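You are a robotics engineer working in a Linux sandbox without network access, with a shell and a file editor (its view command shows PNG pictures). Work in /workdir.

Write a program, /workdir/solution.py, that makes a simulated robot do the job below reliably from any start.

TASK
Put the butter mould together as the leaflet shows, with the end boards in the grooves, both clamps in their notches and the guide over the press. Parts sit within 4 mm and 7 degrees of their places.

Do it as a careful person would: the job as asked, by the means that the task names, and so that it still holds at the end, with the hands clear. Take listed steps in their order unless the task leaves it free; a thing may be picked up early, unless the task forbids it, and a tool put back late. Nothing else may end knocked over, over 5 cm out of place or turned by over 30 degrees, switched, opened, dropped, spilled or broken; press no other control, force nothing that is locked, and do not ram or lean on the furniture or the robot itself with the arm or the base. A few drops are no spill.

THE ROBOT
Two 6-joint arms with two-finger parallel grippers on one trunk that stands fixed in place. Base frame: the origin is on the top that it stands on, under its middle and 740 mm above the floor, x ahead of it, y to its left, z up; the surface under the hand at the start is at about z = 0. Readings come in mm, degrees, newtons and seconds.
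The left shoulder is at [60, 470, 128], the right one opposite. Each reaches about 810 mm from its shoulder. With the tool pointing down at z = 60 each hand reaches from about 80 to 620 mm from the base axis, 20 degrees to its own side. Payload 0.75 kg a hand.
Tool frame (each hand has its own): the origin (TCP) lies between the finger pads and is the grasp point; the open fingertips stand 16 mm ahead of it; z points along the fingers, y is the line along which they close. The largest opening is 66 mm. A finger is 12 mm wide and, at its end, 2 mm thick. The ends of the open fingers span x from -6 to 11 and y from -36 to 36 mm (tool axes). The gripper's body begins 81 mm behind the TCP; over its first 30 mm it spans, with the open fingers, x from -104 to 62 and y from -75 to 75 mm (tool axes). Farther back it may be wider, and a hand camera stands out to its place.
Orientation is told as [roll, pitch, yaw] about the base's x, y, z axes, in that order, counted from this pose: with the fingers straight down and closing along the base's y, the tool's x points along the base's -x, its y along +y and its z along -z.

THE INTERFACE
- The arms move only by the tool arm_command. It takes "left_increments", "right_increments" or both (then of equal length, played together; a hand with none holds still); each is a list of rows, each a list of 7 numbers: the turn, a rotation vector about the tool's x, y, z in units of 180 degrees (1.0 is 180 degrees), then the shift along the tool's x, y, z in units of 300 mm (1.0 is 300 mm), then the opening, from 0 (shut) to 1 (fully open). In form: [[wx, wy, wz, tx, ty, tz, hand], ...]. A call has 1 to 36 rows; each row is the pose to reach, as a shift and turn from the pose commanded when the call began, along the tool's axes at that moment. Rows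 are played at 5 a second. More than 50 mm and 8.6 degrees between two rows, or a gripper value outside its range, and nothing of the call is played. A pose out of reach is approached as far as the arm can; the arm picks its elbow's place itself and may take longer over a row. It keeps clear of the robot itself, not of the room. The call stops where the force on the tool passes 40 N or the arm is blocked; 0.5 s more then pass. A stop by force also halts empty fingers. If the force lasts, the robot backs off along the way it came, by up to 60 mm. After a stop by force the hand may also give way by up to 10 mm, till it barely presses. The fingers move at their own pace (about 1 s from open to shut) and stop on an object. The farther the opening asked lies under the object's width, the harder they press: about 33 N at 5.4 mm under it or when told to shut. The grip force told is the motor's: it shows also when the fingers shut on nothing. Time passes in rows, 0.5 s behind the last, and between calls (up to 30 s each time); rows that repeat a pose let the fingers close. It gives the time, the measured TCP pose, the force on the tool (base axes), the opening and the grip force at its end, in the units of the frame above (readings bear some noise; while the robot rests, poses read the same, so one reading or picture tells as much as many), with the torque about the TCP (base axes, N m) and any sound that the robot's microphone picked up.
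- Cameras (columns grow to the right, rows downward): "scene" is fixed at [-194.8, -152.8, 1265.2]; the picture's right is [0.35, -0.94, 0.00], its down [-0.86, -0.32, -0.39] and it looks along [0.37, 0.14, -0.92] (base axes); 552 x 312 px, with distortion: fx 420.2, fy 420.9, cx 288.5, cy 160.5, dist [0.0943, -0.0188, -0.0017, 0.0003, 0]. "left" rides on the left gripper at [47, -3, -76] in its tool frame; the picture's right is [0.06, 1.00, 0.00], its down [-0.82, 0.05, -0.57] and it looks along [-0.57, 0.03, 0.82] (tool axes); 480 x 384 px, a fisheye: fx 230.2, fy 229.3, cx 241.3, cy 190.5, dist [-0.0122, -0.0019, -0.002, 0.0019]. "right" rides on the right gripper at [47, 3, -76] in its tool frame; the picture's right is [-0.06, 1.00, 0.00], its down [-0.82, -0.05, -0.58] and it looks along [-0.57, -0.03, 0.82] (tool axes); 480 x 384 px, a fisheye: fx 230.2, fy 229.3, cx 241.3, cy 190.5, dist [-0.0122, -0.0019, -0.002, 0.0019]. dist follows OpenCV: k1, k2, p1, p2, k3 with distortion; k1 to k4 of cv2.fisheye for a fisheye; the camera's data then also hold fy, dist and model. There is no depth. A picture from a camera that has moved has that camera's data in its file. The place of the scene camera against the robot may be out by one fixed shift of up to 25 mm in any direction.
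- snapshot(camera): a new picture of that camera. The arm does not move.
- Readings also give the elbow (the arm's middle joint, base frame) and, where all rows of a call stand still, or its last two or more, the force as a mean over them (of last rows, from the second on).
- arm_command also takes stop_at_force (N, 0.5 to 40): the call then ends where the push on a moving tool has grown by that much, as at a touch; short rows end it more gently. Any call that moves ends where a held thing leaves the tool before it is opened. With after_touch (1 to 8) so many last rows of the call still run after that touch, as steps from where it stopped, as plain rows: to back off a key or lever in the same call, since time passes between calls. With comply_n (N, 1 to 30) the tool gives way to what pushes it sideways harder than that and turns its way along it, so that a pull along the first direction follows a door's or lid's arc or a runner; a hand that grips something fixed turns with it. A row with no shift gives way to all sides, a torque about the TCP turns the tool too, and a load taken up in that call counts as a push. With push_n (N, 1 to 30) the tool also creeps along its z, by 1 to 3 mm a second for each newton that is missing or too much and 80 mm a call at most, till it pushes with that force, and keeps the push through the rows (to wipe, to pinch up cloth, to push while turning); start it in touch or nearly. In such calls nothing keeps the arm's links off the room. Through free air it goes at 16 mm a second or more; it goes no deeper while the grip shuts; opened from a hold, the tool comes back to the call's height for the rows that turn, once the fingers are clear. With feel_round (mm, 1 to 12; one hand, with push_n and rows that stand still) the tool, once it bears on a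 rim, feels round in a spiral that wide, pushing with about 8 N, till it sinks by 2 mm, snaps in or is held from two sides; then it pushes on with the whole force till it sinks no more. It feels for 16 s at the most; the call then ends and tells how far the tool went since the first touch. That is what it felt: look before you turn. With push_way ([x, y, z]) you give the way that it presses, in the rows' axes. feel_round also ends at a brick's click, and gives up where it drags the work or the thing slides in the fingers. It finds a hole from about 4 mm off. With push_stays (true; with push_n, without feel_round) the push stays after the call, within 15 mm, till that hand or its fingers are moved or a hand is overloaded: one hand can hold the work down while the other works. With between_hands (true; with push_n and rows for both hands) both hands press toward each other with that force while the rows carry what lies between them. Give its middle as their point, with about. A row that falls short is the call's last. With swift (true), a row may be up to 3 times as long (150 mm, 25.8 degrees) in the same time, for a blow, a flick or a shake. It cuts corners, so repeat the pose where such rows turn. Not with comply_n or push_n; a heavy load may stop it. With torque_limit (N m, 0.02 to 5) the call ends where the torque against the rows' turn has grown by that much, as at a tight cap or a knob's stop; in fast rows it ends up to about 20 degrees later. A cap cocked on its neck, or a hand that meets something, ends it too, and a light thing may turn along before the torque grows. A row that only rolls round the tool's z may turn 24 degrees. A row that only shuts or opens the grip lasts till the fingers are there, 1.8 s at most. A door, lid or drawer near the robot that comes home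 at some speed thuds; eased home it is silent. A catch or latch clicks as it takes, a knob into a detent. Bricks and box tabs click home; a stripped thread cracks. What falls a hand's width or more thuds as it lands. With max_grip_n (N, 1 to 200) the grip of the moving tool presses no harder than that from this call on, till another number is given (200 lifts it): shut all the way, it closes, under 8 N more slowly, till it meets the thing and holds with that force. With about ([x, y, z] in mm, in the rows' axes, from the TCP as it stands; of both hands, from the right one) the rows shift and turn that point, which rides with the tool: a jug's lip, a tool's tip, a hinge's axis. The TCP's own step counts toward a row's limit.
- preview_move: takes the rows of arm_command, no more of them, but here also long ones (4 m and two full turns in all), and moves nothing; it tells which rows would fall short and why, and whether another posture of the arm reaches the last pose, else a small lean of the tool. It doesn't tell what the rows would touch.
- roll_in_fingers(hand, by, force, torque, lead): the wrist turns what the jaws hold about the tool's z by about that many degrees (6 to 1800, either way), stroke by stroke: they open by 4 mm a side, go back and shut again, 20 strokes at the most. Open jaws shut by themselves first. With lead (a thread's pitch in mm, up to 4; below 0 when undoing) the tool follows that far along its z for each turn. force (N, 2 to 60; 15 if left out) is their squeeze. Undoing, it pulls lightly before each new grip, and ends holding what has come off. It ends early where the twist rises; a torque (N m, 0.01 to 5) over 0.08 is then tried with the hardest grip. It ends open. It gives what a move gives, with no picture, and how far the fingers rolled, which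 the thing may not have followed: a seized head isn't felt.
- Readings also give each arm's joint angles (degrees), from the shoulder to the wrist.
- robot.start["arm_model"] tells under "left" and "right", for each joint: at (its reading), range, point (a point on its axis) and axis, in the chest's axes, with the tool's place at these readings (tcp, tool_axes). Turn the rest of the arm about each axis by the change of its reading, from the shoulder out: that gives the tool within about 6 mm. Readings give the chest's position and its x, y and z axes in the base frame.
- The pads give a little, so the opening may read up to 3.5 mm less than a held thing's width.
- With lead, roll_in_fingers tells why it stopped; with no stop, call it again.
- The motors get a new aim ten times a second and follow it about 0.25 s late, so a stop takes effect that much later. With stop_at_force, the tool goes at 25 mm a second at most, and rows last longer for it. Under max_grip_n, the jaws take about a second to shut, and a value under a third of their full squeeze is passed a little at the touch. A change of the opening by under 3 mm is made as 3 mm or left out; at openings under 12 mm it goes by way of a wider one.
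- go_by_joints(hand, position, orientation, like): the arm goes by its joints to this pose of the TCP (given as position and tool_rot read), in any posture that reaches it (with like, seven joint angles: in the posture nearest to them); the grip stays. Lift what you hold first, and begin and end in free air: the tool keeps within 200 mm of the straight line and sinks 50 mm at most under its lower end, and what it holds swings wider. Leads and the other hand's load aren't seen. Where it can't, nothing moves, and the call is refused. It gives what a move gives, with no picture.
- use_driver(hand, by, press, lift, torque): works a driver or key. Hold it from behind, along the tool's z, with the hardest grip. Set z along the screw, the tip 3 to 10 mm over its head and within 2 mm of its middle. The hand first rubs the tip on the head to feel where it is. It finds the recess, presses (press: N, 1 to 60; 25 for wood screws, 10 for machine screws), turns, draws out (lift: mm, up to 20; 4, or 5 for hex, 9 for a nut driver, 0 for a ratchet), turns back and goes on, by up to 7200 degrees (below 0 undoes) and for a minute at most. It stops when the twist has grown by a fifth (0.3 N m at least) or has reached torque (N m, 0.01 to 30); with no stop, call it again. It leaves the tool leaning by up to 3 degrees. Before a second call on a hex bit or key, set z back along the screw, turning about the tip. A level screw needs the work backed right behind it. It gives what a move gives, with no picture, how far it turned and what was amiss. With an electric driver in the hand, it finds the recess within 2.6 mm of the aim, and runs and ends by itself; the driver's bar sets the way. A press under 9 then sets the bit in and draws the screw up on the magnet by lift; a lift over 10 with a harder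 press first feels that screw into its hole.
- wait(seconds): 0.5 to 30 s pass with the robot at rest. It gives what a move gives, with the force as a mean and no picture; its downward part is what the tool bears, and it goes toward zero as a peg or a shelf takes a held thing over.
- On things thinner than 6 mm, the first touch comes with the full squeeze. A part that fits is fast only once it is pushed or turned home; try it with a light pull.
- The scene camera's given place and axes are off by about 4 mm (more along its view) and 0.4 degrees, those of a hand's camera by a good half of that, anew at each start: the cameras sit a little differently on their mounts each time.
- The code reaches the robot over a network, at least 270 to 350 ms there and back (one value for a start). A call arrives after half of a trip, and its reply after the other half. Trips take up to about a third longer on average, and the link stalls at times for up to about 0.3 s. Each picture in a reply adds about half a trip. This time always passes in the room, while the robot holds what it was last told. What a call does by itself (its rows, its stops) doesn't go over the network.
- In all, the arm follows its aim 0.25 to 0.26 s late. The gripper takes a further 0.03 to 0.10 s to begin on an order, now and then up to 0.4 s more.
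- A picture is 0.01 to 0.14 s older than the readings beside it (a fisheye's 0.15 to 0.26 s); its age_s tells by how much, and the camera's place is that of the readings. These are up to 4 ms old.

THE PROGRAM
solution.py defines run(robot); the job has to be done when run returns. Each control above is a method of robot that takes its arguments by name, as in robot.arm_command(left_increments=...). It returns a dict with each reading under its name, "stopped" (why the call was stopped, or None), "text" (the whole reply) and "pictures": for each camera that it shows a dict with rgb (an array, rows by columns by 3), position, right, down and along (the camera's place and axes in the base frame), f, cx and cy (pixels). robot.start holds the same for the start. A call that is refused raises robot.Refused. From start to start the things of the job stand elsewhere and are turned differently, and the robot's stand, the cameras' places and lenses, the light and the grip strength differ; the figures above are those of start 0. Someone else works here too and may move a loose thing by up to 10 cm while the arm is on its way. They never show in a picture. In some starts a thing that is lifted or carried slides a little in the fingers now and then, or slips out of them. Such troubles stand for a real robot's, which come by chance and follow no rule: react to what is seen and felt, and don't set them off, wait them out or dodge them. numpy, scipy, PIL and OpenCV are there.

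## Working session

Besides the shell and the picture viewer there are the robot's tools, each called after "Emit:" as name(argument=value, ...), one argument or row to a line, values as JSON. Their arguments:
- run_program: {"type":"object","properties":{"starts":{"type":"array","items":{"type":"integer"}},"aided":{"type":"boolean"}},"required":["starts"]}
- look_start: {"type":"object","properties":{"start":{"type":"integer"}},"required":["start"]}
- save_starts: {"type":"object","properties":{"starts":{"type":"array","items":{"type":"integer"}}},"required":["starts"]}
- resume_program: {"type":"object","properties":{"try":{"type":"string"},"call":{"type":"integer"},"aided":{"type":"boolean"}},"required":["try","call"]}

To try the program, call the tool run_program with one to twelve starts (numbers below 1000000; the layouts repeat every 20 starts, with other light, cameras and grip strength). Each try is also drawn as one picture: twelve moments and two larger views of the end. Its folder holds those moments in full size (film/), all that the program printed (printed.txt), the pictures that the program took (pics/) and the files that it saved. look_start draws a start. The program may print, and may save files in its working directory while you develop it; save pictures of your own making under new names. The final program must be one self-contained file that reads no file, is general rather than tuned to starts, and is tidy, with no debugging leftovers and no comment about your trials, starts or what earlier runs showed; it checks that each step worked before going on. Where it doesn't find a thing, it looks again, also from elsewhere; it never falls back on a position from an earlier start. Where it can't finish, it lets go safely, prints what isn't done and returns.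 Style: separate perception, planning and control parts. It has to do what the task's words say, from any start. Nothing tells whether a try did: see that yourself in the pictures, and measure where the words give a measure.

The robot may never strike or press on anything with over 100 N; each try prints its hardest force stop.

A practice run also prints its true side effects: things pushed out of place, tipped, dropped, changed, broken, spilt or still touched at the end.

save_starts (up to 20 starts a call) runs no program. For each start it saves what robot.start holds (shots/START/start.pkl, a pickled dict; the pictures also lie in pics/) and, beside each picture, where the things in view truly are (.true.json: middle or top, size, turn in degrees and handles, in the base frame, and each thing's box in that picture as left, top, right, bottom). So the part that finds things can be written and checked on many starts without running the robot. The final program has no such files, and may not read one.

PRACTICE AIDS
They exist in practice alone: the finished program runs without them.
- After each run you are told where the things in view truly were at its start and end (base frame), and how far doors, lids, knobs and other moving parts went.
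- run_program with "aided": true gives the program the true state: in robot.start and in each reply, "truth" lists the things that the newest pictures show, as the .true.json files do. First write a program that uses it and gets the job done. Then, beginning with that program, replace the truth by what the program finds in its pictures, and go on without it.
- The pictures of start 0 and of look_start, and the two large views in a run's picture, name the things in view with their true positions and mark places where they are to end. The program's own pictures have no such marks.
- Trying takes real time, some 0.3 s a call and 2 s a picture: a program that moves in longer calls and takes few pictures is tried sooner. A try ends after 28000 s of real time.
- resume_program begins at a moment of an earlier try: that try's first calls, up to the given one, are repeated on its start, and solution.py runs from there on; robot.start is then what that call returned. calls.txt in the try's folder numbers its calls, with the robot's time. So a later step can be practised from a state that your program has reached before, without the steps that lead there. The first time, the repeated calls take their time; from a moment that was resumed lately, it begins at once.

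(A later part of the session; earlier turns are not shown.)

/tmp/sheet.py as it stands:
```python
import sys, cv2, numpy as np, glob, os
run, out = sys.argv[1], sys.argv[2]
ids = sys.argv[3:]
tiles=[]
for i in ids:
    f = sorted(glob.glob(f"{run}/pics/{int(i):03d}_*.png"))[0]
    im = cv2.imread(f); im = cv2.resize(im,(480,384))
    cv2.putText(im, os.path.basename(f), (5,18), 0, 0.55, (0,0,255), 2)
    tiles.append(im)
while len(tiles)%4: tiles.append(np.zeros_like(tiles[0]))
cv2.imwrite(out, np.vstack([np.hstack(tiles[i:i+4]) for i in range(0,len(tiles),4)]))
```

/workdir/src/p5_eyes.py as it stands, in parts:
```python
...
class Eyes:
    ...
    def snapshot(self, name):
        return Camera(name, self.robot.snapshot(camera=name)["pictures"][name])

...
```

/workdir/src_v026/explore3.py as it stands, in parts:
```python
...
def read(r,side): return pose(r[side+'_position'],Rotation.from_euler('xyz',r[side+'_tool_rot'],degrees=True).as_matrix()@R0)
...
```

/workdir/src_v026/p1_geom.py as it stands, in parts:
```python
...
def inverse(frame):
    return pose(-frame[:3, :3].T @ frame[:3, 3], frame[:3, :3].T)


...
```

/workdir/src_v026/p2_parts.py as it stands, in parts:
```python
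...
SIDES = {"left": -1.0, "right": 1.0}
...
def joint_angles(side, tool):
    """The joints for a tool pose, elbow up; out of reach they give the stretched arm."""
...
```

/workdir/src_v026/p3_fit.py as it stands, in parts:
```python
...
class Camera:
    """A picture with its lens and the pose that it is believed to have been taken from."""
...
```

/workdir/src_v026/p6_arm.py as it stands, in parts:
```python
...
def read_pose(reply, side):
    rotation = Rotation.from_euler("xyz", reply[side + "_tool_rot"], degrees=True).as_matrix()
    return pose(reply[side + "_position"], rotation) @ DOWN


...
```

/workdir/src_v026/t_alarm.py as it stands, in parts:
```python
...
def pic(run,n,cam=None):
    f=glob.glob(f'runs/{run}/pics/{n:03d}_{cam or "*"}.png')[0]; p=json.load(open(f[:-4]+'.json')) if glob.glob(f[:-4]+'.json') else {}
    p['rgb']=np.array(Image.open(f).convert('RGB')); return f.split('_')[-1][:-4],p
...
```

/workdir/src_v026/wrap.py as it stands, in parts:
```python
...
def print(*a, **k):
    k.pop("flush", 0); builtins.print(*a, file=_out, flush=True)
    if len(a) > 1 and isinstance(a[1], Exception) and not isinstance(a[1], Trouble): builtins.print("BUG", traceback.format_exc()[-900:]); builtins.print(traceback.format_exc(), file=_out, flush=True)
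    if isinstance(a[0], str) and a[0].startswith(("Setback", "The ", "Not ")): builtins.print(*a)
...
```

View /tmp/s1.png

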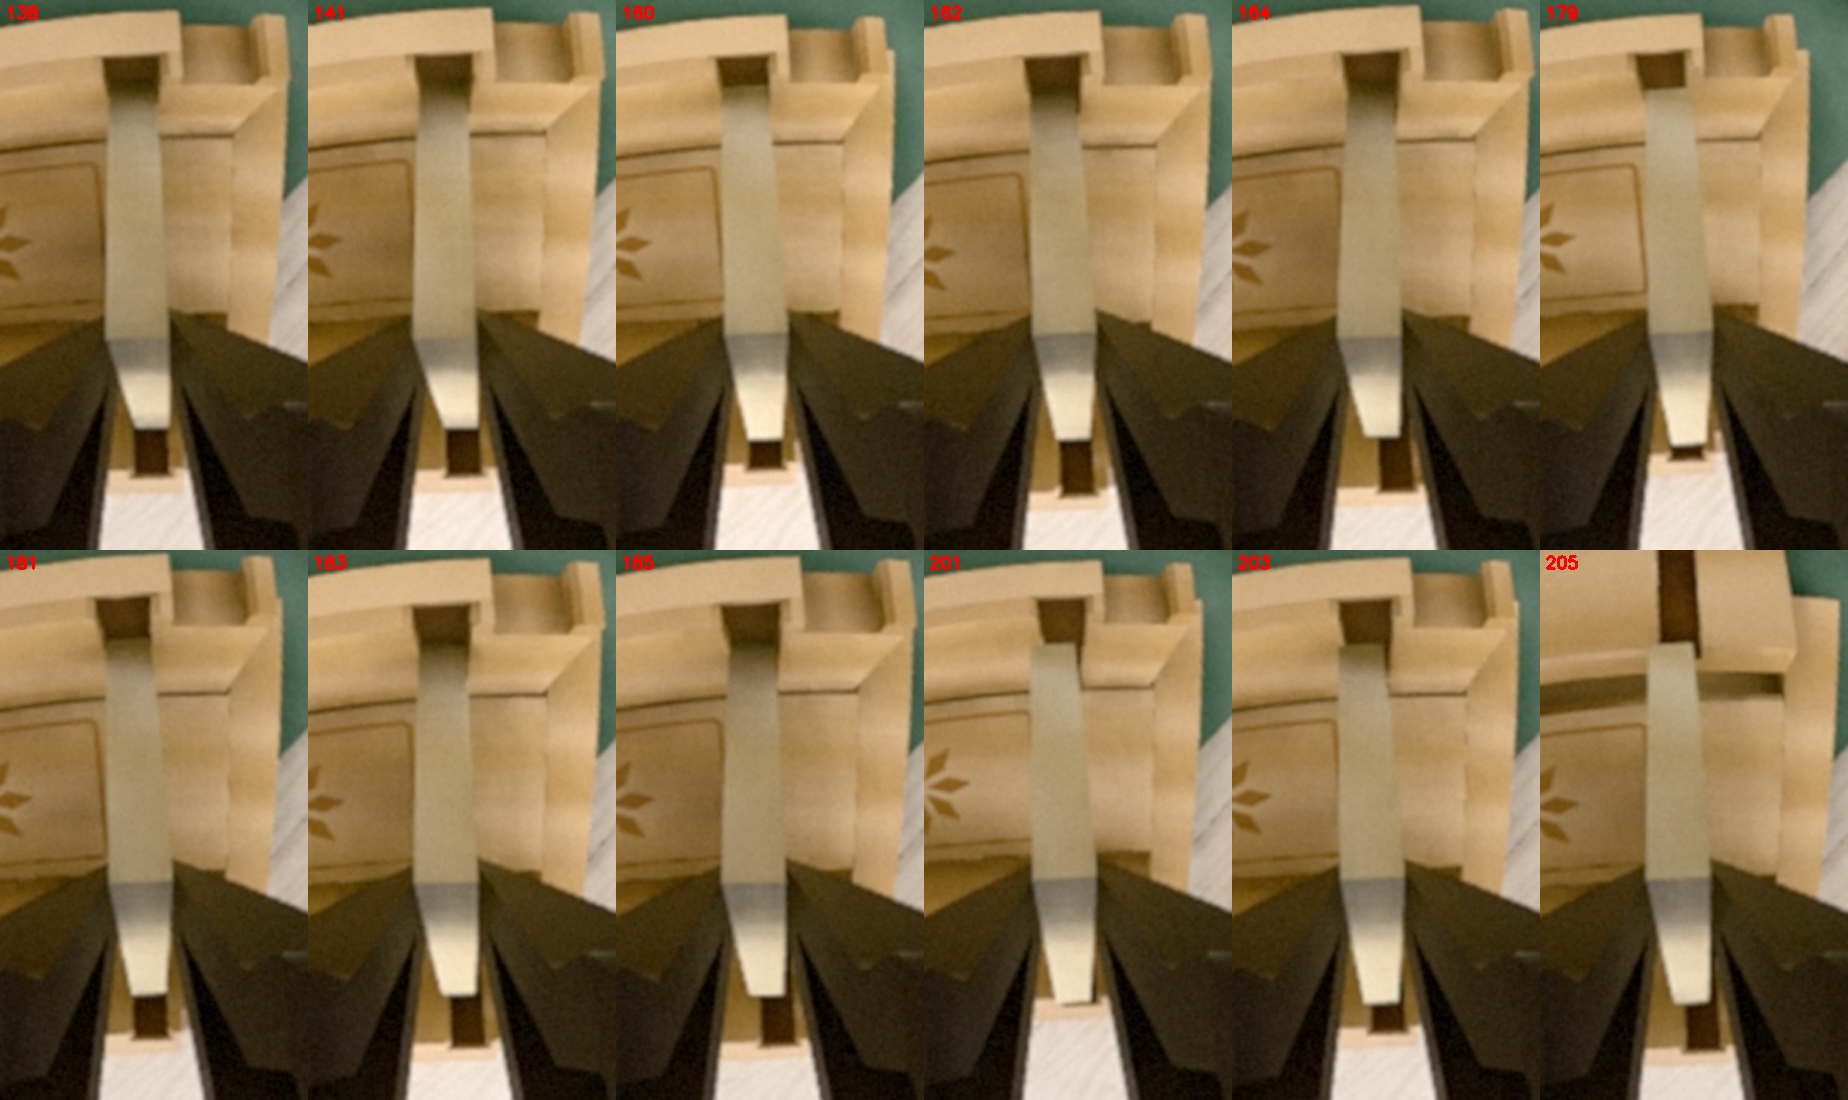

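```bash
cd /workdir; export OMP_NUM_THREADS=1; cat > /tmp/poses.py <<'EOF'
exec(open('src/t_alarm.py').read().split("if __name__")[0])
import sys
run=sys.argv[1]; lo,hi=int(sys.argv[2]),int(sys.argv[3])
s0=pickle.load(open('shots/0/start.pkl','rb'))
tl={s:inverse(read_pose(s0,s))@Camera(s,s0['pictures'][s]).told for s in SIDES}
for f in sorted(glob.glob(f'runs/{run}/pics/*.png')):
    n=int(f.split('/')[-1][:3])
    if lo<=n<=hi and 'scene' not in f:
        s,p=pic(run,n); c=Camera(s,p); t=c.told@inverse(tl[s])
        print(n,s,t[:3,3].round(1),'z',t[:3,2].round(3).tolist(),'y',t[:3,1].round(3).tolist(),joint_angles(s,t).round(0))
EOF
python3 /tmp/poses.py 026_start182 109 266; ls runs | grep -E "start(2|22|42|62|102|122|142|162)$"; grep -n "HANDLING" -A12 src/p7_plan.py | head -60; cat src/p6_arm.py
```

```text
109 left [255.7 -27.5 160.9] z [-0.048, -0.055, -0.997] y [-0.612, 0.791, -0.014] [ 67.  37.  47.   4.  94. 105.]
113 right [ 174.5 -155.9  125.3] z [0.137, -0.002, -0.991] y [0.09, 0.996, 0.011] [ 75.  -3. 113.  -8.  67.  83.]
116 right [ 180.6 -161.2  103.7] z [0.126, 0.005, -0.992] y [0.091, 0.996, 0.017] [ 73.  -2. 117.  -8.  63.  81.]
121 right [ 177.2 -162.5   94.2] z [0.123, 0.011, -0.992] y [0.076, 0.997, 0.02] [ 73.  -1. 119.  -8.  60.  81.]
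124 right [192.4 -31.4 174.3] z [-0.024, 0.093, -0.995] y [-0.822, -0.569, -0.033] [ 72.  17.  78.   3.  81. -53.]
126 right [193.2 -31.8 161.4] z [-0.017, 0.095, -0.995] y [-0.82, -0.57, -0.04] [ 72.  17.  81.   3.  78. -53.]
129 right [192.5 -33.  155.9] z [-0.02, 0.091, -0.996] y [-0.814, -0.579, -0.037] [ 72.  17.  81.   3.  77. -54.]
134 right [191.3 -31.7 145. ] z [-0.02, 0.095, -0.995] y [-0.818, -0.573, -0.038] [ 72.  17.  83.   3.  75. -54.]
136 right [190.1 -30.5 133.3] z [-0.024, 0.102, -0.994] y [-0.816, -0.577, -0.039] [ 72.  18.  85.   3.  73. -54.]
138 right [189.7 -29.5 127.4] z [-0.02, 0.111, -0.994] y [-0.817, -0.575, -0.048] [ 72.  18.  86.   3.  71. -54.]
141 right [190.  -28.7 126.9] z [-0.018, 0.123, -0.992] y [-0.818, -0.573, -0.056] [ 72.  17.  86.   3.  70. -54.]
147 right [189.6 -32.5 161. ] z [-0.023, 0.089, -0.996] y [-0.819, -0.573, -0.032] [ 72.  17.  81.   3.  78. -53.]
153 right [191.6 -30.6 153.9] z [-0.022, 0.096, -0.995] y [-0.815, -0.579, -0.038] [ 72.  17.  81.   3.  77. -54.]
157 right [191.4 -31.4 145.3] z [-0.017, 0.097, -0.995] y [-0.818, -0.574, -0.041] [ 72.  17.  83.   3.  75. -54.]
160 right [191.7 -31.8 136.1] z [-0.016, 0.102, -0.995] y [-0.818, -0.574, -0.045] [ 72.  17.  85.   3.  73. -54.]
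162 right [192.  -31.4 126.5] z [-0.018, 0.1, -0.995] y [-0.819, -0.573, -0.043] [ 72.  18.  86.   3.  71. -54.]
164 right [192.6 -28.9 125.9] z [-0.012, 0.12, -0.993] y [-0.824, -0.563, -0.058] [ 72.  18.  86.   3.  70. -53.]
169 right [191.  -33.6 160.4] z [-0.025, 0.091, -0.996] y [-0.817, -0.576, -0.032] [ 72.  17.  81.   3.  78. -54.]
174 right [190.6 -31.7 156.2] z [-0.019, 0.095, -0.995] y [-0.821, -0.57, -0.039] [ 72.  17.  82.   3.  77. -53.]
179 right [190.9 -31.5 142.7] z [-0.018, 0.094, -0.995] y [-0.819, -0.573, -0.04] [ 72.  17.  83.   3.  75. -53.]
181 right [191.4 -30.7 129.3] z [-0.017, 0.094, -0.995] y [-0.819, -0.573, -0.04] [ 72.  18.  85.   3.  72. -54.]
183 right [192.2 -30.3 124.7] z [-0.013, 0.111, -0.994] y [-0.821, -0.568, -0.053] [ 72.  18.  86.   3.  70. -54.]
185 right [192.4 -29.6 124.6] z [-0.012, 0.124, -0.992] y [-0.823, -0.565, -0.06] [ 72.  17.  87.   3.  69. -54.]
192 right [191.2 -30.8 161.1] z [-0.025, 0.098, -0.995] y [-0.82, -0.571, -0.035] [ 72.  17.  80.   3.  78. -53.]
194 right [192.5 -30.6 159.7] z [-0.022, 0.094, -0.995] y [-0.82, -0.572, -0.036] [ 72.  17.  80.   3.  78. -53.]
201 right [193.4 -28.7 145.1] z [-0.014, 0.093, -0.996] y [-0.817, -0.576, -0.042] [ 72.  18.  82.   3.  75. -54.]
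203 right [193.3 -29.8 132.5] z [-0.013, 0.097, -0.995] y [-0.817, -0.574, -0.045] [ 72.  18.  84.   3.  73. -54.]
205 right [193.5 -29.4 123.8] z [-0.012, 0.106, -0.994] y [-0.818, -0.573, -0.051] [ 72.  18.  86.   3.  70. -54.]
208 right [195.  -29.7 122.7] z [-0.009, 0.121, -0.993] y [-0.818, -0.572, -0.063] [ 72.  18.  87.   3.  69. -54.]
213 right [191.8 -32.  159.5] z [-0.017, 0.102, -0.995] y [-0.819, -0.572, -0.045] [ 72.  16.  81.   3.  77. -53.]
215 right [190.6 -30.4 156.5] z [-0.018, 0.094, -0.995] y [-0.819, -0.572, -0.039] [ 72.  17.  81.   3.  77. -53.]
217 right [190.6 -29.5 155.7] z [-0.019, 0.095, -0.995] y [-0.819, -0.572, -0.039] [ 72.  17.  81.   3.  77. -53.]
223 right [192.3 -27.9 142.3] z [-0.016, 0.098, -0.995] y [-0.817, -0.575, -0.044] [ 72.  18.  83.   3.  75. -54.]
225 right [193.2 -29.1 128.8] z [-0.015, 0.1, -0.995] y [-0.817, -0.574, -0.045] [ 72.  18.  85.   3.  72. -54.]
227 right [193.8 -28.8 121. ] z [-0.015, 0.108, -0.994] y [-0.817, -0.574, -0.05] [ 72.  18.  86.   3.  70. -54.]
229 right [195.7 -29.  119.6] z [-0.008, 0.116, -0.993] y [-0.819, -0.57, -0.06] [ 72.  18.  87.   3.  69. -54.]
234 right [193.2 -31.1 159.2] z [-0.017, 0.09, -0.996] y [-0.819, -0.572, -0.037] [ 72.  17.  80.   3.  78. -53.]
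235 right [192.9 -30.6 160.4] z [-0.016, 0.092, -0.996] y [-0.82, -0.572, -0.039] [ 72.  17.  80.   3.  78. -53.]
238 right [195.9 -37.6 180.8] z [-0.158, 0.31, -0.938] y [-0.823, -0.567, -0.048] [ 66.  10.  89.  17.  69. -64.]
244 right [195.8 -38.  172. ] z [-0.175, 0.311, -0.934] y [-0.823, -0.567, -0.035] [ 65.  10.  90.  18.  68. -65.]
246 right [195.1 -39.  173. ] z [-0.175, 0.312, -0.934] y [-0.821, -0.57, -0.036] [ 65.  10.  90.  18.  68. -65.]
250 right [196.4 -39.2 159.2] z [-0.183, 0.312, -0.932] y [-0.822, -0.569, -0.029] [ 65.  11.  92.  19.  66. -66.]
252 right [198.1 -38.1 145.7] z [-0.184, 0.314, -0.932] y [-0.822, -0.569, -0.03] [ 65.  12.  93.  20.  64. -67.]
254 right [198.1 -38.9 131.5] z [-0.185, 0.32, -0.929] y [-0.821, -0.571, -0.033] [ 65.  12.  96.  20.  61. -69.]
257 right [198.1 -39.8 118. ] z [-0.185, 0.32, -0.929] y [-0.82, -0.571, -0.033] [ 64.  13.  97.  21.  59. -70.]
263 right [195.3 -42.  175.6] z [-0.208, 0.321, -0.924] y [-0.817, -0.577, -0.017] [ 64.  10.  91.  21.  69. -67.]
266 left [228.8  10.2 178.8] z [0.011, -0.179, -0.984] y [0.92, 0.387, -0.06] [69. 19. 74.  3. 77.  1.]
012_start62
013_start62
015_start22
017_start62
019_start102
020_start122
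021_start142
023_start142
024_start122
025_start162
21:HANDLING = {"side": Handling(14.0, 42.0, (0, 180), (9.0,), (1.4, 0.9), release=24.0, edge=(90, 0, 0), tilt=3.5),
22-            "end": Handling(10.0, 36.0, (0, 180), (65.0,), (1.0, 0.7), 11.0, 20.0, (0.0, -7.0, 7.0, -13.0, 13.0)),
23-            "clamp": Handling(14.0, 29.0, (0, 180), (28.0, 8.0), (1.2, 0.9), 1.0, edge=(0, 7, CLAMP_LEG), tilt=15.0),
24-            "press": Handling(28.0, 76.0, tuple(range(0, 360, 15)), (65.0,), (0.9, 0.9), release=16.0),
25-            "guide": Handling(48.0, 15.0, (*range(-45, 46, 15), *range(135, 226, 15)), (35.0, 12.0), (1.0, 1.0))}
26-
27-# Pinches for a part that has fallen over: the point between the fingers, the axis they close along, the width there.
28-# A side is too high for the fingers, so it is taken by the lug between a notch and its end.
29-ODD_PINCHES = {"side": [((x, 0, z), 0, 5.5) for x in (-87.25, 87.25) for z in (70, 72, 74, 76, 78)],
30-               "end": [((x, 0, 33), 2, 65.0) for x in (-27, -20, -13, 13, 20, 27)]
31-               + [((x, 0, z), 1, 10.0) for x in (-27, 27) for z in (14, 24)],
32-               "clamp": [((x, 0, 29), axis, width)
33-                         for x in (-36, -28, 28, 36) for axis, width in ((1, 14.0), (2, 18.0))],
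--
151:    handling = HANDLING[kind]
152-    for angle, tilt, offset in itertools.product(handling.angles, range(-42, 43, 6), handling.offsets):
153-        hold = pinch((offset, 0, handling.tips + 4 * abs(math.sin(math.radians(tilt)))), angle, tilt)
154-        cost = (tilt / 12) ** 2 + abs(wrap(angle, 180)) / 45 + abs(offset) / 12
155-        if kind == "end":                          # its lean shows only if the camera sees its narrow face
156-            cost += max(0.0, SHAPES[kind].high[0] + 20 - abs(apply(hold, LENS)[0])) / 4
157-        yield hold, cost
158-
159-
160-def odd_holds(body):
161-    """The pinches of a part in any pose that come from above, each with its width and what it costs."""
162-    angles = np.radians(range(0, 360, 15))
163-    for (point, axis, width), sign, angle in itertools.product(ODD_PINCHES[body.kind], (1, -1), angles):
--
189:        cost = strain(arm, [frame @ shift(z=up) @ half @ hold for up in (0, HANDLING[kind].gates[0] + HOVER)])
190-        if cost < np.inf:
191-            yield cost, seat, half, frame @ half @ hold
192-
193-
194-def cheapest(options, count=None):
195-    """The options that are possible, without their costs, the cheapest first."""
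196-    return [option[1:] for option in sorted(options, key=lambda option: option[0])[:count] if option[0] < np.inf]
197-
198-
199-def berths(options, count):
200-    """So many of the cheapest options, each preceded by every bulk of the fingers; a narrow berth costs more."""
201-    options = sorted(options, key=lambda option: option[0])[:count]
--
207:    body, handling, options = belief[name], HANDLING[kind_of(name)], []
208-    for arm, (hold, cost) in itertools.product(arms, holds(body.kind)):
209-        cost += lifting_strain(arm, body, hold)
210-        if cost < np.inf:
211-            options += [(cost + more, arm, hold, *rest) for more, *rest in placings(arm, body.kind, hold, goals)]
212-    for bulk, arm, hold, seat, half, tool in berths(options, 150):
213-        if hand_clearance(belief, tool, handling.width + handling.release, name) > 0.0:
214-            opening = fitting_opening(belief, name, hold, handling.width, bulk)
215-            if opening:
216-                grasp = Grasp(arm, hold, handling.width, opening)
217-                return Plan(grasp, grasp, seat, half)
218-    return None
219-
--
234:    for pinches in (((hold, HANDLING[kind].width, cost) for hold, cost in holds(kind)), odd_holds(belief[name])):
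235-        for grasp in liftings(belief, arms, name, pinches):
236-            return Plan(grasp)
237-    return None
# ======================================================================================
# Control: moving a soft arm
# ======================================================================================

class Trouble(Exception):
    """A step didn't work out; what is said tells why."""


def read_pose(reply, side):
    rotation = Rotation.from_euler("xyz", reply[side + "_tool_rot"], degrees=True).as_matrix()
    return pose(reply[side + "_position"], rotation) @ DOWN


class Arm:
    """Moves one arm to true poses.

    A joint stops short of its command by its friction, so the command leads in the way the joint is
    going. What is still missing after a move through free air is added to the next commands.
    """

    FRICTION = np.array([0.18, 0.75, 0.2, 0.1, 0.15, 0.18])
    SMALLEST = np.array([0.07, 0.3, 0.12, 0.12, 0.12, 0.12])
    BLOCKED = 14.0                                 # N upward; friction alone reads less

    def __init__(self, robot, side, mount):
        self.robot, self.side, self.mount = robot, side, mount
        self.opening, self.lead, self.sag = FULL_OPENING, np.zeros(6), np.zeros(6)
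        self._read(robot.start)
        self.command = tool_pose(side, self.joints)

    @property
    def tool(self):
        return self.mount.tool(self.joints)

    def _read(self, reply):
        self.told, self.width = read_pose(reply, self.side), reply[self.side + "_grip_width"]
        self.joints, self.load = joint_angles(self.side, self.told), reply[self.side + "_wrist_force"][2]

    def _play(self, poses):
        """Command the poses, one a row. If the robot ends the call early, its command is where it stands."""
        for first in range(0, len(poses), 36):
            steps = [inverse(self.command) @ each for each in poses[first:first + 36]]
            rows = [[*Rotation.from_matrix(step[:3, :3]).as_rotvec() / np.pi, *step[:3, 3] / 300,
                     self.opening / FULL_OPENING] for step in steps]
            try:
                reply = self.robot.arm_command(**{self.side + "_increments": np.array(rows).tolist()})
            except self.robot.Refused as refusal:
                raise Trouble(f"the {self.side} arm refused to move: {refusal}") from refusal
            self._read(reply)
            self.command = poses[first:first + 36][-1]
            if reply["stopped"] or "out of reach" in reply["text"]:
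                self.command, self.lead = tool_pose(self.side, self.joints - self.sag), np.zeros(6)
                raise Trouble(f"the {self.side} arm was stopped: {reply['stopped'] or 'out of reach'}")

    def follow(self, path, touching=False):
        """Pass through joint positions, a row for each."""
        poses, previous = [], self.joints
        moving = np.abs(np.array(path) - self.joints).max(0) > self.SMALLEST
        for joints in path:
            change = np.where(moving, joints - previous, 0.0)
            self.lead = np.clip(self.lead + change / 0.08, -1.0, 1.0)
            last = poses[-1] if poses else self.command
            goal = tool_pose(self.side, joints + self.lead * self.FRICTION - self.sag)
            mm, degrees = distance(last, goal)
            poses += between(last, goal, int(max(mm / 48, degrees / 8.3)) + 1)
            previous = joints
        far = np.abs(path[-1] - self.joints).max() > 3.0
        self._play(poses + 2 * poses[-1:])
        if (not touching and self.load < self.BLOCKED) or self.tool[2, 3] < self.mount.tool(path[-1])[2, 3] - 1.0:
            self.sag = np.clip(self.sag + (0.8 if far else 0.5) * (self.joints - path[-1]), -3.0, 3.0)

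    def line(self, start, goal, step):
        """Joint positions along a straight way between two tool poses."""
        mm, degrees = distance(start, goal)
        return [self.mount.joints(each) for each in between(start, goal, int(max(mm / step, 5 * degrees / step)) + 1)]

    def move(self, goal, step=8.0, touching=False):
        """Go straight to a tool pose, at so many mm a row."""
        path = self.line(self.tool, goal, step)
        if min(map(slack, path)) < min(-4.0, slack(self.joints) - 0.5):
            raise Trouble(f"the {self.side} arm can't reach there")
        self.follow(path, touching)

    def raised(self, tool, height):
        """The tool pose that much higher, drawn in toward the shoulder as far as the arm needs."""
        inward = unit((shoulder(self.side) - tool[:3, 3]) * (1, 1, 0))
        for way in range(0, 200, 4):
            higher = pose(way * inward + (0, 0, height)) @ tool
            joints = self.mount.joints(higher)
            if joints[2] > 26 and joints[4] < 121:
                break
        return higher

    def travel(self, goal, cruise, step=40.0):
        """Go to a tool pose by way of a height: up, across by the joints, and down."""
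        ends = []
        for tool in (self.tool, goal):
            rise = max(cruise - tool[2, 3], 0.0)
            ends.append([self.mount.joints(self.raised(tool, rise * k / 6) if k and rise else tool) for k in range(7)])
        corners = np.array([self.joints] + ends[0][1:] + ends[1][::-1])
        speeds = np.array([9.0, 9.0, 9.0, 6.0, 6.0, 5.2])
        length = np.concatenate([[0.0], np.cumsum(np.linalg.norm(np.diff(corners, axis=0) * speeds, axis=1) + 1e-6)])
        count = int(length[-1] / step) + 3
        pace = np.minimum(np.minimum(np.arange(count) + 1.0, count - np.arange(count)), 3.0)
        way = np.cumsum(pace) / pace.sum() * length[-1]
        self.follow(list(np.array([np.interp(way, length, column) for column in corners.T]).T))

    def relax(self):
        """Stop pressing on whatever the tool touches."""
        self.lead = np.zeros(6)
        goal = tool_pose(self.side, self.joints - self.sag)
        self._play(between(self.command, goal, int(distance(self.command, goal)[0] / 10) + 1))

    def set_opening(self, opening):
        """Open or shut the fingers, and wait till they are there."""
        rows = 2 + int(abs(opening - self.width) / 13)
        self.opening = opening
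        self._play([self.command] * rows)
```

```bash
cd /workdir; cp solution.py /workdir/solution_v026.py; awk '$4=="snapshot"{printf "%s(%s) ", $1,$2}' runs/026_start182/calls.txt | cut -c1-900; echo; head -5 runs/026_start182/calls.txt; sed -n 100,120p runs/026_start182/calls.txt
cat > solution.py <<'EOF'
import numpy as np
def run(robot):
    print(robot.start["text"])
    r = robot.snapshot(camera="scene")
    r = robot.snapshot(camera="right")
    r = robot.snapshot(camera="left")
    r = robot.wait(seconds=1.0)
    print(r["text"])
    rows = [[0,0,0,0,0,k*4/300,0.0] for k in range(1,8)]
    print(robot.preview_move(right_increments=rows)["text"])
EOF
```

```text
3(11.0) 4(11.5) 6(42.3) 9(54.1) 11(59.1) 14(66.1) 26(90.1) 28(95.0) 31(99.4) 35(108.1) 37(115.7) 39(118.8) 43(124.5) 49(135.7) 54(143.8) 56(150.3) 58(156.3) 61(160.5) 66(170.7) 69(182.6) 71(185.5) 73(188.1) 81(203.5) 86(211.8) 89(226.2) 92(230.8) 96(239.3) 98(248.3) 100(252.6) 103(257.1) 107(265.1) 109(269.3) 111(273.6) 113(278.4) 119(292.1) 124(300.9) 128(309.6) 130(314.5) 132(319.6) 134(324.8) 138(335.3) 143(344.3) 147(352.9) 149(358.2) 151(363.6) 153(368.7) 159(381.9) 161(386.4) 167(398.8) 169(403.4) 171(408.7) 173(414.0) 178(426.4) 180(430.7) 182(434.5) 187(444.8) 189(450.0) 191(454.1) 193(458.8) 197(469.4) 198(472.1) 201(482.4) 206(491.7) 208(495.6) 212(503.8) 214(508.5) 216(513.2) 218(518.4) 224(530.2) 227(543.8) 229(555.5) 231(567.8) 233(573.5) 235(586.2) 238(599.9) 240(614.8) 242(627.7) 246(648.4) 249(653.4) 253(661.7) 256(672.5) 257(675.1) 260(693.8) 262(708.2) 266(726.6) 267(72

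1 5.7 s arm_command
2 10.7 s arm_command
3 11.0 s snapshot
4 11.5 s snapshot
5 42.0 s arm_command
100 252.6 s snapshot
101 255.3 s arm_command
102 256.7 s arm_command
103 257.1 s snapshot
104 261.0 s arm_command
105 262.9 s arm_command
106 264.8 s arm_command
107 265.1 s snapshot
108 269.0 s arm_command
109 269.3 s snapshot
110 273.3 s arm_command
111 273.6 s snapshot
112 278.0 s arm_command
113 278.4 s snapshot
114 282.5 s arm_command
115 284.6 s arm_command
116 286.8 s arm_command
117 290.1 s arm_command
118 291.8 s arm_command
119 292.1 s snapshot
120 296.2 s arm_command
```

Emit:
resume_program(
  try="026_start182",
  call=112,
)

```text
start 182: the program ran to its end; ended at 282 s after 5 calls; force stops 0; side effects: bm end0 is still touched; picture: runs/027_start182/film.png
truly, at the start (base frame, mm): butter mould base middle [218.0, 3.0, 23.0], turned 35.0 degrees; long mould side middle [268.0, 161.0, 48.0], turned 174.0 degrees; mould end board middle [189.0, -167.0, 44.0], turned -96.0 degrees; mould clamp middle [289.0, -314.0, 19.0], turned 112.0 degrees; long mould side middle [275.0, 236.0, 48.0], turned -6.0 degrees; mould end board middle [183.0, -232.0, 44.0], turned -96.0 degrees; mould clamp middle [387.0, -306.0, 25.0], turned -13.0 degrees; butter press middle [416.0, 147.0, 61.0], turned 91.0 degrees; press guide middle [409.0, -15.0, 25.0], turned 167.0 degrees; butter mould board middle [306.0, -8.0, 12.0], turned -96.0 degrees; butter mould leaflet middle [648.0, -110.0, 133.0], turned -85.0 degrees
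truly, at the end (base frame, mm): butter mould base middle [238.0, 2.0, 23.0], turned 35.0 degrees; long mould side middle [210.0, 42.0, 63.0], turned -145.0 degrees; mould end board middle [192.0, -37.0, 82.0], turned 35.0 degrees; mould clamp middle [289.0, -314.0, 19.0], turned 112.0 degrees; long mould side middle [267.0, -41.0, 65.0], turned 35.0 degrees; mould end board middle [183.0, -232.0, 44.0], turned -96.0 degrees; mould clamp middle [387.0, -306.0, 25.0], turned -13.0 degrees; butter press middle [416.0, 147.0, 61.0], turned 91.0 degrees; press guide middle [409.0, -15.0, 25.0], turned 167.0 degrees; butter mould board middle [306.0, -8.0, 12.0], turned -96.0 degrees
time: 278.0
left_position: [328.5, 446.6, 242.9]
left_tool_rot: [-6.0, -0.9, 4.0]
left_wrist_force: [1.3, -0.9, 0.4]
left_mean force: [0.55, -0.02, -0.36]
left_moment: [0.01, 0.0, 0.01]
left_grip_width: 66.0
left_gripper_force: 0.0
left_joint angles: [0.6, -17.9, 0.0, 106.0, 5.9, 90.6, 4.7]
left_elbow: [24.0, 469.9, 432.0]
right_position: [188.6, -29.8, 126.8]
right_tool_rot: [-3.3, -6.3, 125.5]
right_wrist_force: [-0.9, 3.1, 20.8]
right_mean force: [-1.0, 2.81, 20.18]
right_moment: [-0.36, 0.17, -0.09]
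right_grip_width: 9.0
right_gripper_force: 23.4
right_joint angles: [72.4, 17.1, 0.0, 86.9, 3.2, 69.7, -53.9]
right_elbow: [104.0, -332.2, 397.0]
right joints allow a turn about the tool's z of: [230.0, -120.0]
chest position: [-0.2, 0.1, 128.0]
chest axes: [[1.0, 0.0, 0.0001], [0.0, 1.0, 0.0], [-0.0001, 0.0, 1.0]]
time: 281.3
left_position: [328.5, 446.6, 242.9]
left_tool_rot: [-6.0, -0.9, 4.0]
left_wrist_force: [0.4, 0.2, 0.2]
left_mean force: [0.85, -0.02, -0.09]
left_moment: [-0.01, 0.01, 0.0]
left_grip_width: 66.0
left_gripper_force: 0.1
left_joint angles: [0.6, -17.9, 0.0, 106.0, 5.9, 90.6, 4.7]
left_elbow: [24.0, 469.9, 432.0]
right_position: [188.7, -29.9, 126.5]
right_tool_rot: [-3.3, -6.3, 125.5]
right_wrist_force: [-1.3, 1.1, 19.4]
right_mean force: [-1.18, 1.56, 19.23]
right_moment: [-0.29, 0.19, -0.1]
right_grip_width: 9.0
right_gripper_force: 23.6
right_joint angles: [72.4, 17.1, 0.0, 87.0, 3.2, 69.6, -53.9]
right_elbow: [104.0, -332.2, 397.0]
chest position: [-0.2, 0.1, 128.0]
chest axes: [[1.0, 0.0, 0.0001], [0.0, 1.0, 0.0], [-0.0001, 0.0, 1.0]]
every row is in reach
```

```bash
cd /workdir; cp solution_v026.py solution.py; ls runs/027_start182 runs/027_start182/film runs/027_start182/pics; python3 /tmp/sheet.py runs/026_start182 /tmp/s2.png 104 109 113 116 121 124 126 129
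```

```text
runs/027_start182:
calls.txt
film
film.png
pics
printed.txt
solution.py

runs/027_start182/film:
00_0s.png
01_42s.png
02_59s.png
03_72s.png
04_90s.png
05_108s.png
06_131s.png
07_158s.png
08_191s.png
09_220s.png
10_263s.png
11_282s.png

runs/027_start182/pics:
143_scene.json
143_scene.png
144_right.json
144_right.png
145_left.json
145_left.png
```

View /workdir/runs/027_start182/film.png

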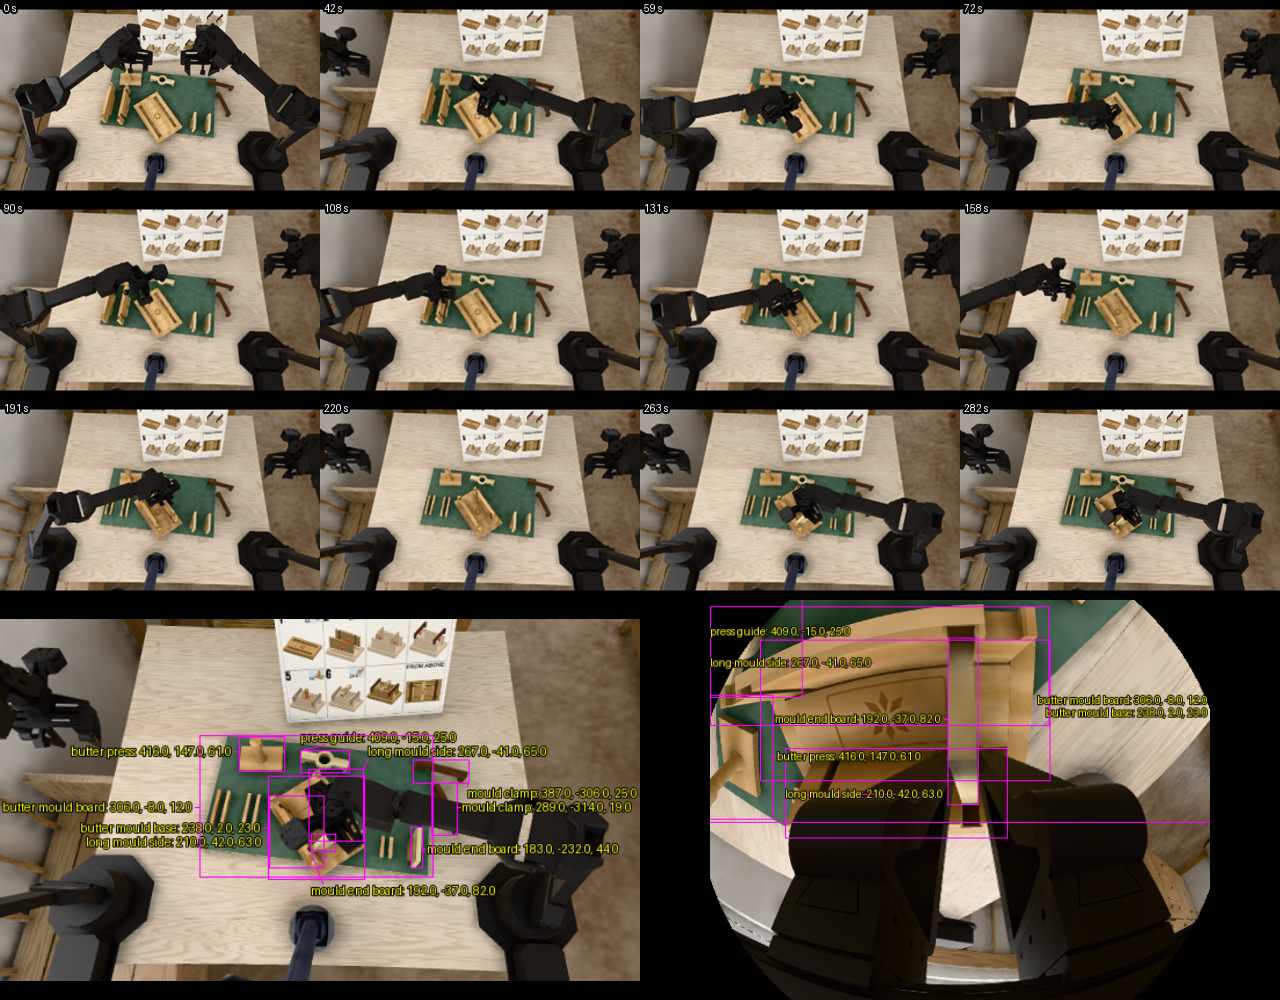

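View /tmp/s2.png

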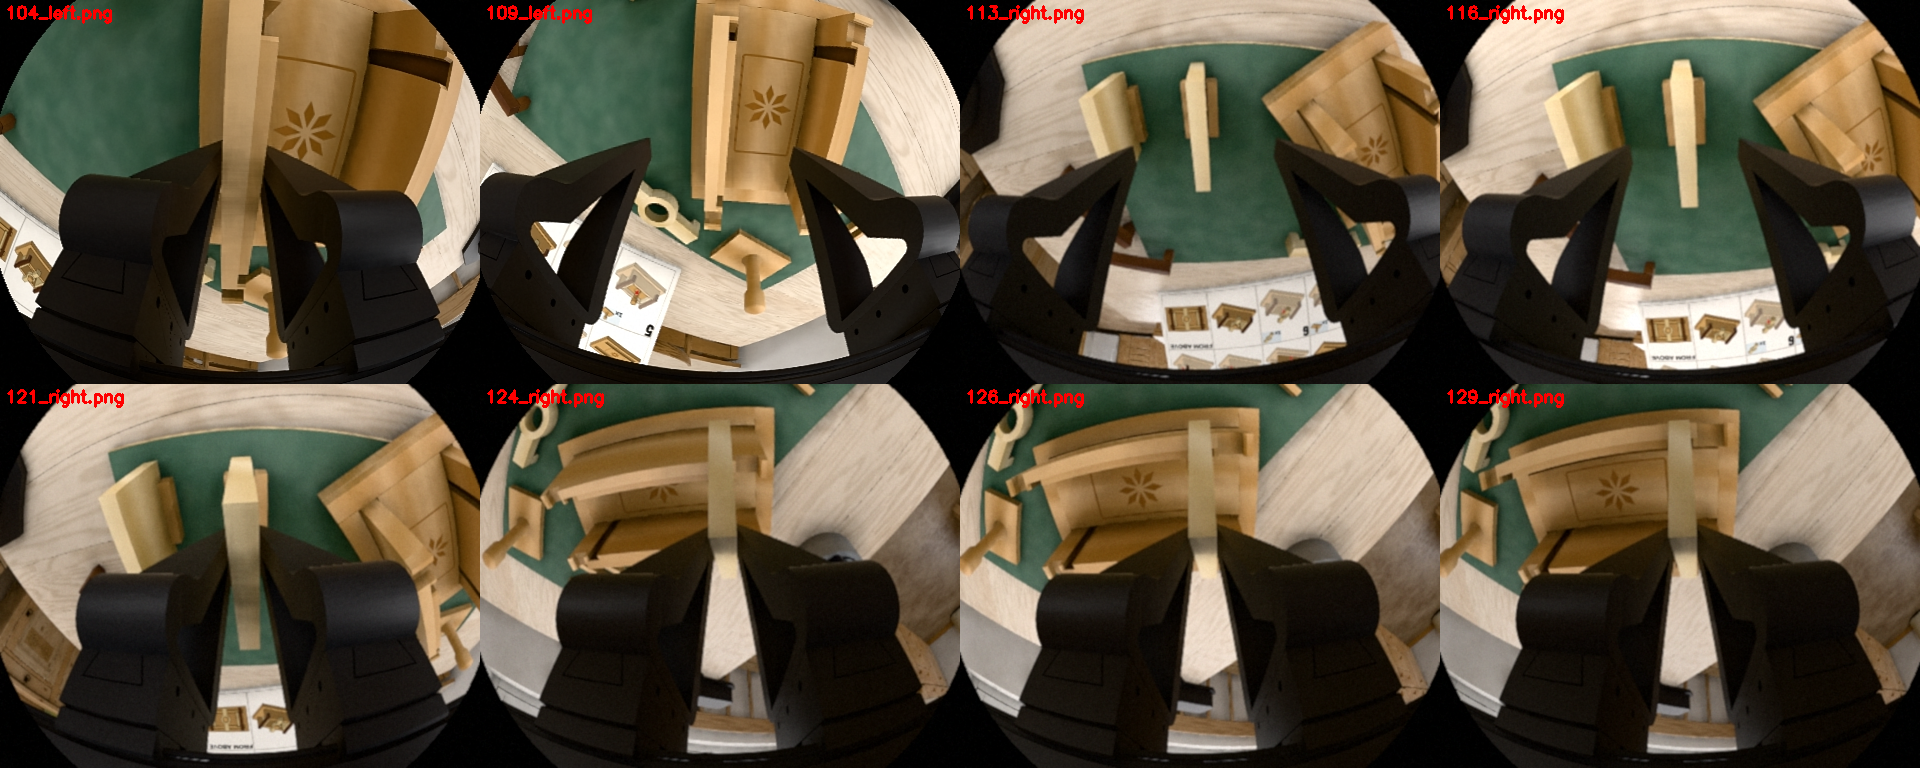

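```bash
cd /workdir; md5sum solution.py; cat src/dev.py; cat src/wrap.py; cat build.sh; ls src; ls runs | tail -80 | tr '\n' ' '; ls runs/*/log.pkl | wc -l
```

```text
046385193db32ea314cabb83f2ac0752  solution.py
import sys,time,pickle,json,glob; sys.path.insert(0,'/workdir/src')
from viewer import grid,lab,pics
for _f in sorted(glob.glob('/workdir/src/p[0-9]_*.py')): exec(compile(open(_f).read(),_f,'exec'))
np.set_printoptions(linewidth=220,suppress=True,precision=2)
KIND={'butter mould base':'base','long mould side':'side','mould end board':'end','mould clamp':'clamp','butter press':'press','press guide':'guide','butter mould board':'mat'}
def truth_frames(things):
    out={}; n={}
    for t in sorted(things,key=lambda t:abs(t['centre'][1])):
        k=KIND.get(t['name'])
        if not k: continue
        n[k]=n.get(k,0)+1; name=k+(' %d'%n[k] if k in('side','end','clamp') else '')
        yaw=t['yaw']+(90 if k in('end','clamp','guide','mat') else 0)
        F=shift(*t['centre'])@turn('z',yaw)
        if t['tilt']>45: F=F@turn('x',t['tilt'])
        out[name]=F@shift(z=-(11.5 if k=='mat' else SHAPES[k].high[2]/2))
    return out
def shot(n):
    s=pickle.load(open(f'/workdir/shots/{n}/start.pkl','rb')); return s,truth_frames(json.load(open(f'/workdir/shots/{n}/pics/000_scene.true.json'))['things'])
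def overlay(cam,bodies,S=2,rgb=None,held=None):
    im=cv2.resize(np.ascontiguousarray(np.clip(cam.rgb if rgb is None else rgb,0,255)[...,::-1].astype(np.uint8)),None,fx=S,fy=S,interpolation=cv2.INTER_CUBIC)
    m=cv2.resize(cam.usable,None,fx=S,fy=S,interpolation=cv2.INTER_NEAREST); im[m==0]=im[m==0]*.75+[30,0,30]
    for b in bodies:
        o=Outline(cam,b,bodies,held=b.name==held)
        if o.count:
            o.search(cam,3)
            for p,m in zip(o.pixels,o.match()): cv2.circle(im,(int((p[0]+.5)*S),int((p[1]+.5)*S)),1,(255,0,0) if m>.5 else (0,0,255),-1)
    return im
class Run:
        s.log,s.views=pickle.load(open(f'/workdir/runs/{path}/log.pkl','rb')); s.start=s.log[0][2]
        class R: start=s.start
        s.job=Job(R); s.B=s.job.belief; s.E=s.job.eyes
    def cam(s,v):
        i,saved,w=s.views[v][:3]; s.B.restore(saved); (name,p),=s.log[i][2]['pictures'].items()
        c=Camera(name,p); j=i
        while s.log[j][0]=='snapshot': j-=1
        c.told=read_pose(s.log[j][2],name); keep=s.B.save(); s.job.eyes.prepare(c,w); s.B.restore(keep); s.B.aim(c); return c
    def things(s,i):
        while 'truth' not in s.log[i][2]: i-=1
        t=s.log[i][2]['truth']; return t['things'] if isinstance(t,dict) else t
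    def show(s,vs,out='/workdir/view/a.png',n=2,S=2,crop=(40,0,440,310)):
        ims=[]
        for v in vs:
            c=s.cam(v); im=overlay(c,s.B.others(),S,held=s.B.held.get(c.name,[0])[0])[crop[1]*S:crop[3]*S,crop[0]*S:crop[2]*S][::-1,::-1]; ims.append(lab(im,v))
        cv2.imwrite(out,grid(ims,n))
def pe(F): return np.r_[F[:3,3],Rotation.from_matrix(F[:3,:3]).as_euler('xyz',degrees=True)]
def sd(B,n): return np.sqrt(np.diag(B.doubt)[B.rows[n]])*[1,1,1,57.3,57.3,57.3]


# ---- development wrapper
import pickle, time, traceback
_run = run
_KIND = {'butter mould base':'base','long mould side':'side','mould end board':'end','mould clamp':'clamp','butter press':'press','press guide':'guide','butter mould board':'mat'}
class _Log:
    def __init__(s, robot): s.r = robot; s.start = robot.start; s.log = [("start", {}, robot.start)]; s.Refused = robot.Refused; s.t = 0
    def __getattr__(s, k):
        def f(**kw):
            r = getattr(s.r, k)(**kw); s.log.append((k, kw, r)); s.t = r.get("time", s.t)
            if r.get("stopped") or "out of reach" in r.get("text", ""): print("   TEXT", r["text"][:400].replace("\n", " | "))
            return r
        return f
def _things(r):
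    t = r.get('truth') or []
    return t['things'] if isinstance(t, dict) else t
def _truth(L, B, name):
    c = [t for t in _things(L.log[-1][2]) if _KIND.get(t['name']) == kind_of(name)]
    mat = [t for t in _things(L.start) if _KIND.get(t['name']) == 'mat']
    if not c or not mat or name not in B.bodies: return ''
    G = shift(*mat[0]['centre'][:2]) @ turn('z', wrap(mat[0]['yaw'] + 90, 180)) @ inverse(shift(*B['mat'].frame[:2, 3]) @ turn('z', heading(B['mat'].frame)))
    p = apply(G @ B[name].frame, (0, 0, B[name].shape.high[2] / 2)); t = min(c, key=lambda t: np.linalg.norm(t['centre'] - p))
    return f"{p - t['centre']} {lean(B[name].frame):.1f}/{t['tilt']}"
def _trace(L):
    np.set_printoptions(precision=1, suppress=True, linewidth=200)
    look, follow, opening = Hands.look, Arm.follow, Arm.set_opening
    def tlook(self, arm, wanted=None):
        B = self.belief; before = inverse(B['mat'].frame) @ arm.tool; pre = (B.save(), set(self.eyes.firm), dict(self.eyes.seated), wanted, dict(self.eyes.last_told)); t0 = time.process_time()
        v = look(self, arm, wanted); L.views.append((len(L.log) - 1, B.save(), arm.width, pre)); h = ""
        for n in (wanted, self.held_by(arm)):
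            if n: h += f" |{n} <{self.eyes.match.get(n,0):.2f}> {_truth(L, B, n)}"
        if arm.side in B.held:
            g = inverse(self.carried(arm)); h += f" hold {g[:3,3]} {Rotation.from_matrix((g@inverse(DOWN))[:3,:3]).as_euler('xyz',degrees=True)}"
        print(f"  #{len(L.log)-1} v{len(L.views)-1} t{L.t:.0f} {arm.side[0]} {time.process_time()-t0:.1f}s d{twist_between(before,inverse(B['mat'].frame)@arm.tool)[:3]}", " ".join(k.upper().replace(" ","") for k, x in v.items() if not x), h, flush=True)
        return v
    def tfollow(self, path, touching=False):
        follow(self, path, touching); t = twist_between(self.mount.tool(path[-1]), self.tool); r = L.log[-1][2]
        print(f"    #{len(L.log)-1} {self.side[0]} n{len(path)}{'T' if touching else ''} at{self.tool[:3,3]} miss{t[:3]}{np.degrees(t[3:])} F{np.array(r[self.side+'_wrist_force'])} w{self.width}", flush=True)
    def topen(self, o):
        opening(self, o); print(f"    #{len(L.log)-1} opening {o:.0f} -> {self.width} f{L.log[-1][2][self.side+'_gripper_force']} at{self.tool[:3,3]}")
    Hands.look, Arm.follow, Arm.set_opening = tlook, tfollow, topen
    examine = Eyes.examine
    def texamine(self, camera, seat):
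        r = examine(self, camera, seat); n = self.seated[seat]
        print(f"{n}: examined q{r[1] if r else 0:.2f} margin {r[0][0] - r[0][1:].max() if r else 0:.0f}"); return r
    Eyes.examine = texamine
    find = Eyes.find
    def tfind(self, camera, name, *a):
        t0 = time.process_time(); r = find(self, camera, name, *a); B = self.belief
        print(f"== find {name} {camera.name} #{len(L.log)-1} {r} {time.process_time()-t0:.0f}s", (f"q{self.match[name]:.2f} {apply(inverse(B['mat'].frame), B[name].middle)} lean {lean(B[name].frame):.0f} " + _truth(L, B, name)) if r else ""); return r
    Eyes.find = tfind
    for cls, names in ((Job, "fit_part move_base set_aside put_right"), (Hands, "find_again shift_base straighten take put_down hand_over roll_on slide confirm"), (Insertion, "pass_gate sink descend line_up")):
        for name in names.split():
            if hasattr(cls, name):
                def make(name, f, cls):
                    def g(self, *a, **k):
                        if cls is not Insertion: print("==", name, [x for x in a if isinstance(x, str)], flush=True)
                        r = f(self, *a, **k)
                        if cls is Insertion: o = self.offsets(); print("   --", name, a[:1], a[1][:2, 3] if len(a) > 1 else "", r, "off", o.mean(0), "ends", o[:2].mean(0), o[2:].mean(0), flush=True)
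                        return r
                    return g
                setattr(cls, name, make(name, getattr(cls, name), cls))
import builtins, sys
_out = open("trace.txt", "w") if "/workdir/src" not in sys.path else sys.stdout
def print(*a, **k):
    k.pop("flush", 0); builtins.print(*a, file=_out, flush=True)
    if len(a) > 1 and isinstance(a[1], Exception) and not isinstance(a[1], Trouble): builtins.print("BUG", traceback.format_exc()[-900:]); builtins.print(traceback.format_exc(), file=_out, flush=True)
    if isinstance(a[0], str) and a[0].startswith(("Setback", "The ", "Not ")): builtins.print(*a)
def run(robot):
    L = _Log(robot); L.views = []; _trace(L)
    try:
        _run(L)
    except Exception:
        traceback.print_exc(file=sys.stdout); print(traceback.format_exc())
    finally:
        if type(robot).__name__ != "Replay": pickle.dump((L.log, L.views), open("log.pkl", "wb"))
#!/bin/bash
cd /workdir
python3 - <<'PY'
import glob,re
s="\n\n\n".join(open(f).read().strip("\n") for f in sorted(glob.glob("src/p[0-9]_*.py")))+"\n"
open("solution.py","w").write(re.sub(r"\n{4,}","\n\n\n",s))
PY
[ "$1" = final ] || cat src/wrap.py >> solution.py
[ "$1" = drop ] && { cat src/x_drop.py >> solution.py; echo "_SEED = ${2:-0}" >> solution.py; }
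python3 -c "import ast;ast.parse(open('solution.py').read())"; wc -l solution.py
an4.py
bundle.py
check.py
dev.py
ed.py
explore2.py
explore3.py
explore_lib.py
fingerfit.py
fit0.py
joints.py
kin0.py
kinfit.py
ortho.py
p0_head.py
p1_geom.py
p2_parts.py
p3_fit.py
p4_belief.py
p5_eyes.py
p6_arm.py
p7_plan.py
p8_hands.py
p9_job.py
plot.py
replay.py
shapes0.py
slips.py
stats.py
t1.py
t_alarm.py
t_alarm2.py
t_cand.py
t_cand2.py
t_cast.py
t_cast2.py
t_cl.py
t_exam.py
t_face.py
t_facing.py
t_fall.py
t_find.py
t_first.py
t_fric.py
t_gap.py
t_groove.py
t_groove2.py
t_hand.py
t_hand2.py
t_hist.py
t_last.py
t_mat.py
t_mould.py
t_on.py
t_on2.py
t_plan.py
t_plan2.py
t_plan3.py
t_sc.py
t_scene.py
t_seat.py
t_sight.py
t_slide.py
t_tab.py
t_told.py
t_tone.py
t_wrongbase.py
t_zoom.py
viewer.py
wrap.py
x_drop.py
x_hand.py
x_redo.py
019_start100 019_start101 019_start102 019_start103 019_start104 019_start105 019_start106 019_start107 019_start108 019_start109 019_start110 019_start111 020_start112 020_start113 020_start114 020_start115 020_start116 020_start117 020_start118 020_start119 020_start120 020_start121 020_start122 020_start123 021_start132 021_start133 021_start134 021_start135 021_start136 021_start137 021_start138 021_start139 021_start140 021_start141 021_start142 021_start143 022_start1 023_start124 023_start126 023_start127 023_start131 023_start132 023_start133 023_start136 023_start142 024_start122 024_start124 024_start125 024_start127 024_start128 024_start129 024_start130 024_start131 024_start136 024_start138 025_start144 025_start145 025_start146 025_start147 025_start148 025_start149 025_start150 025_start151 025_start152 025_start156 025_start158 025_start162 026_start153 026_start154 026_start155 026_start157 026_start159 026_start160 026_start161 026_start163 026_start165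 026_start169 026_start171 026_start182 027_start182 110
```

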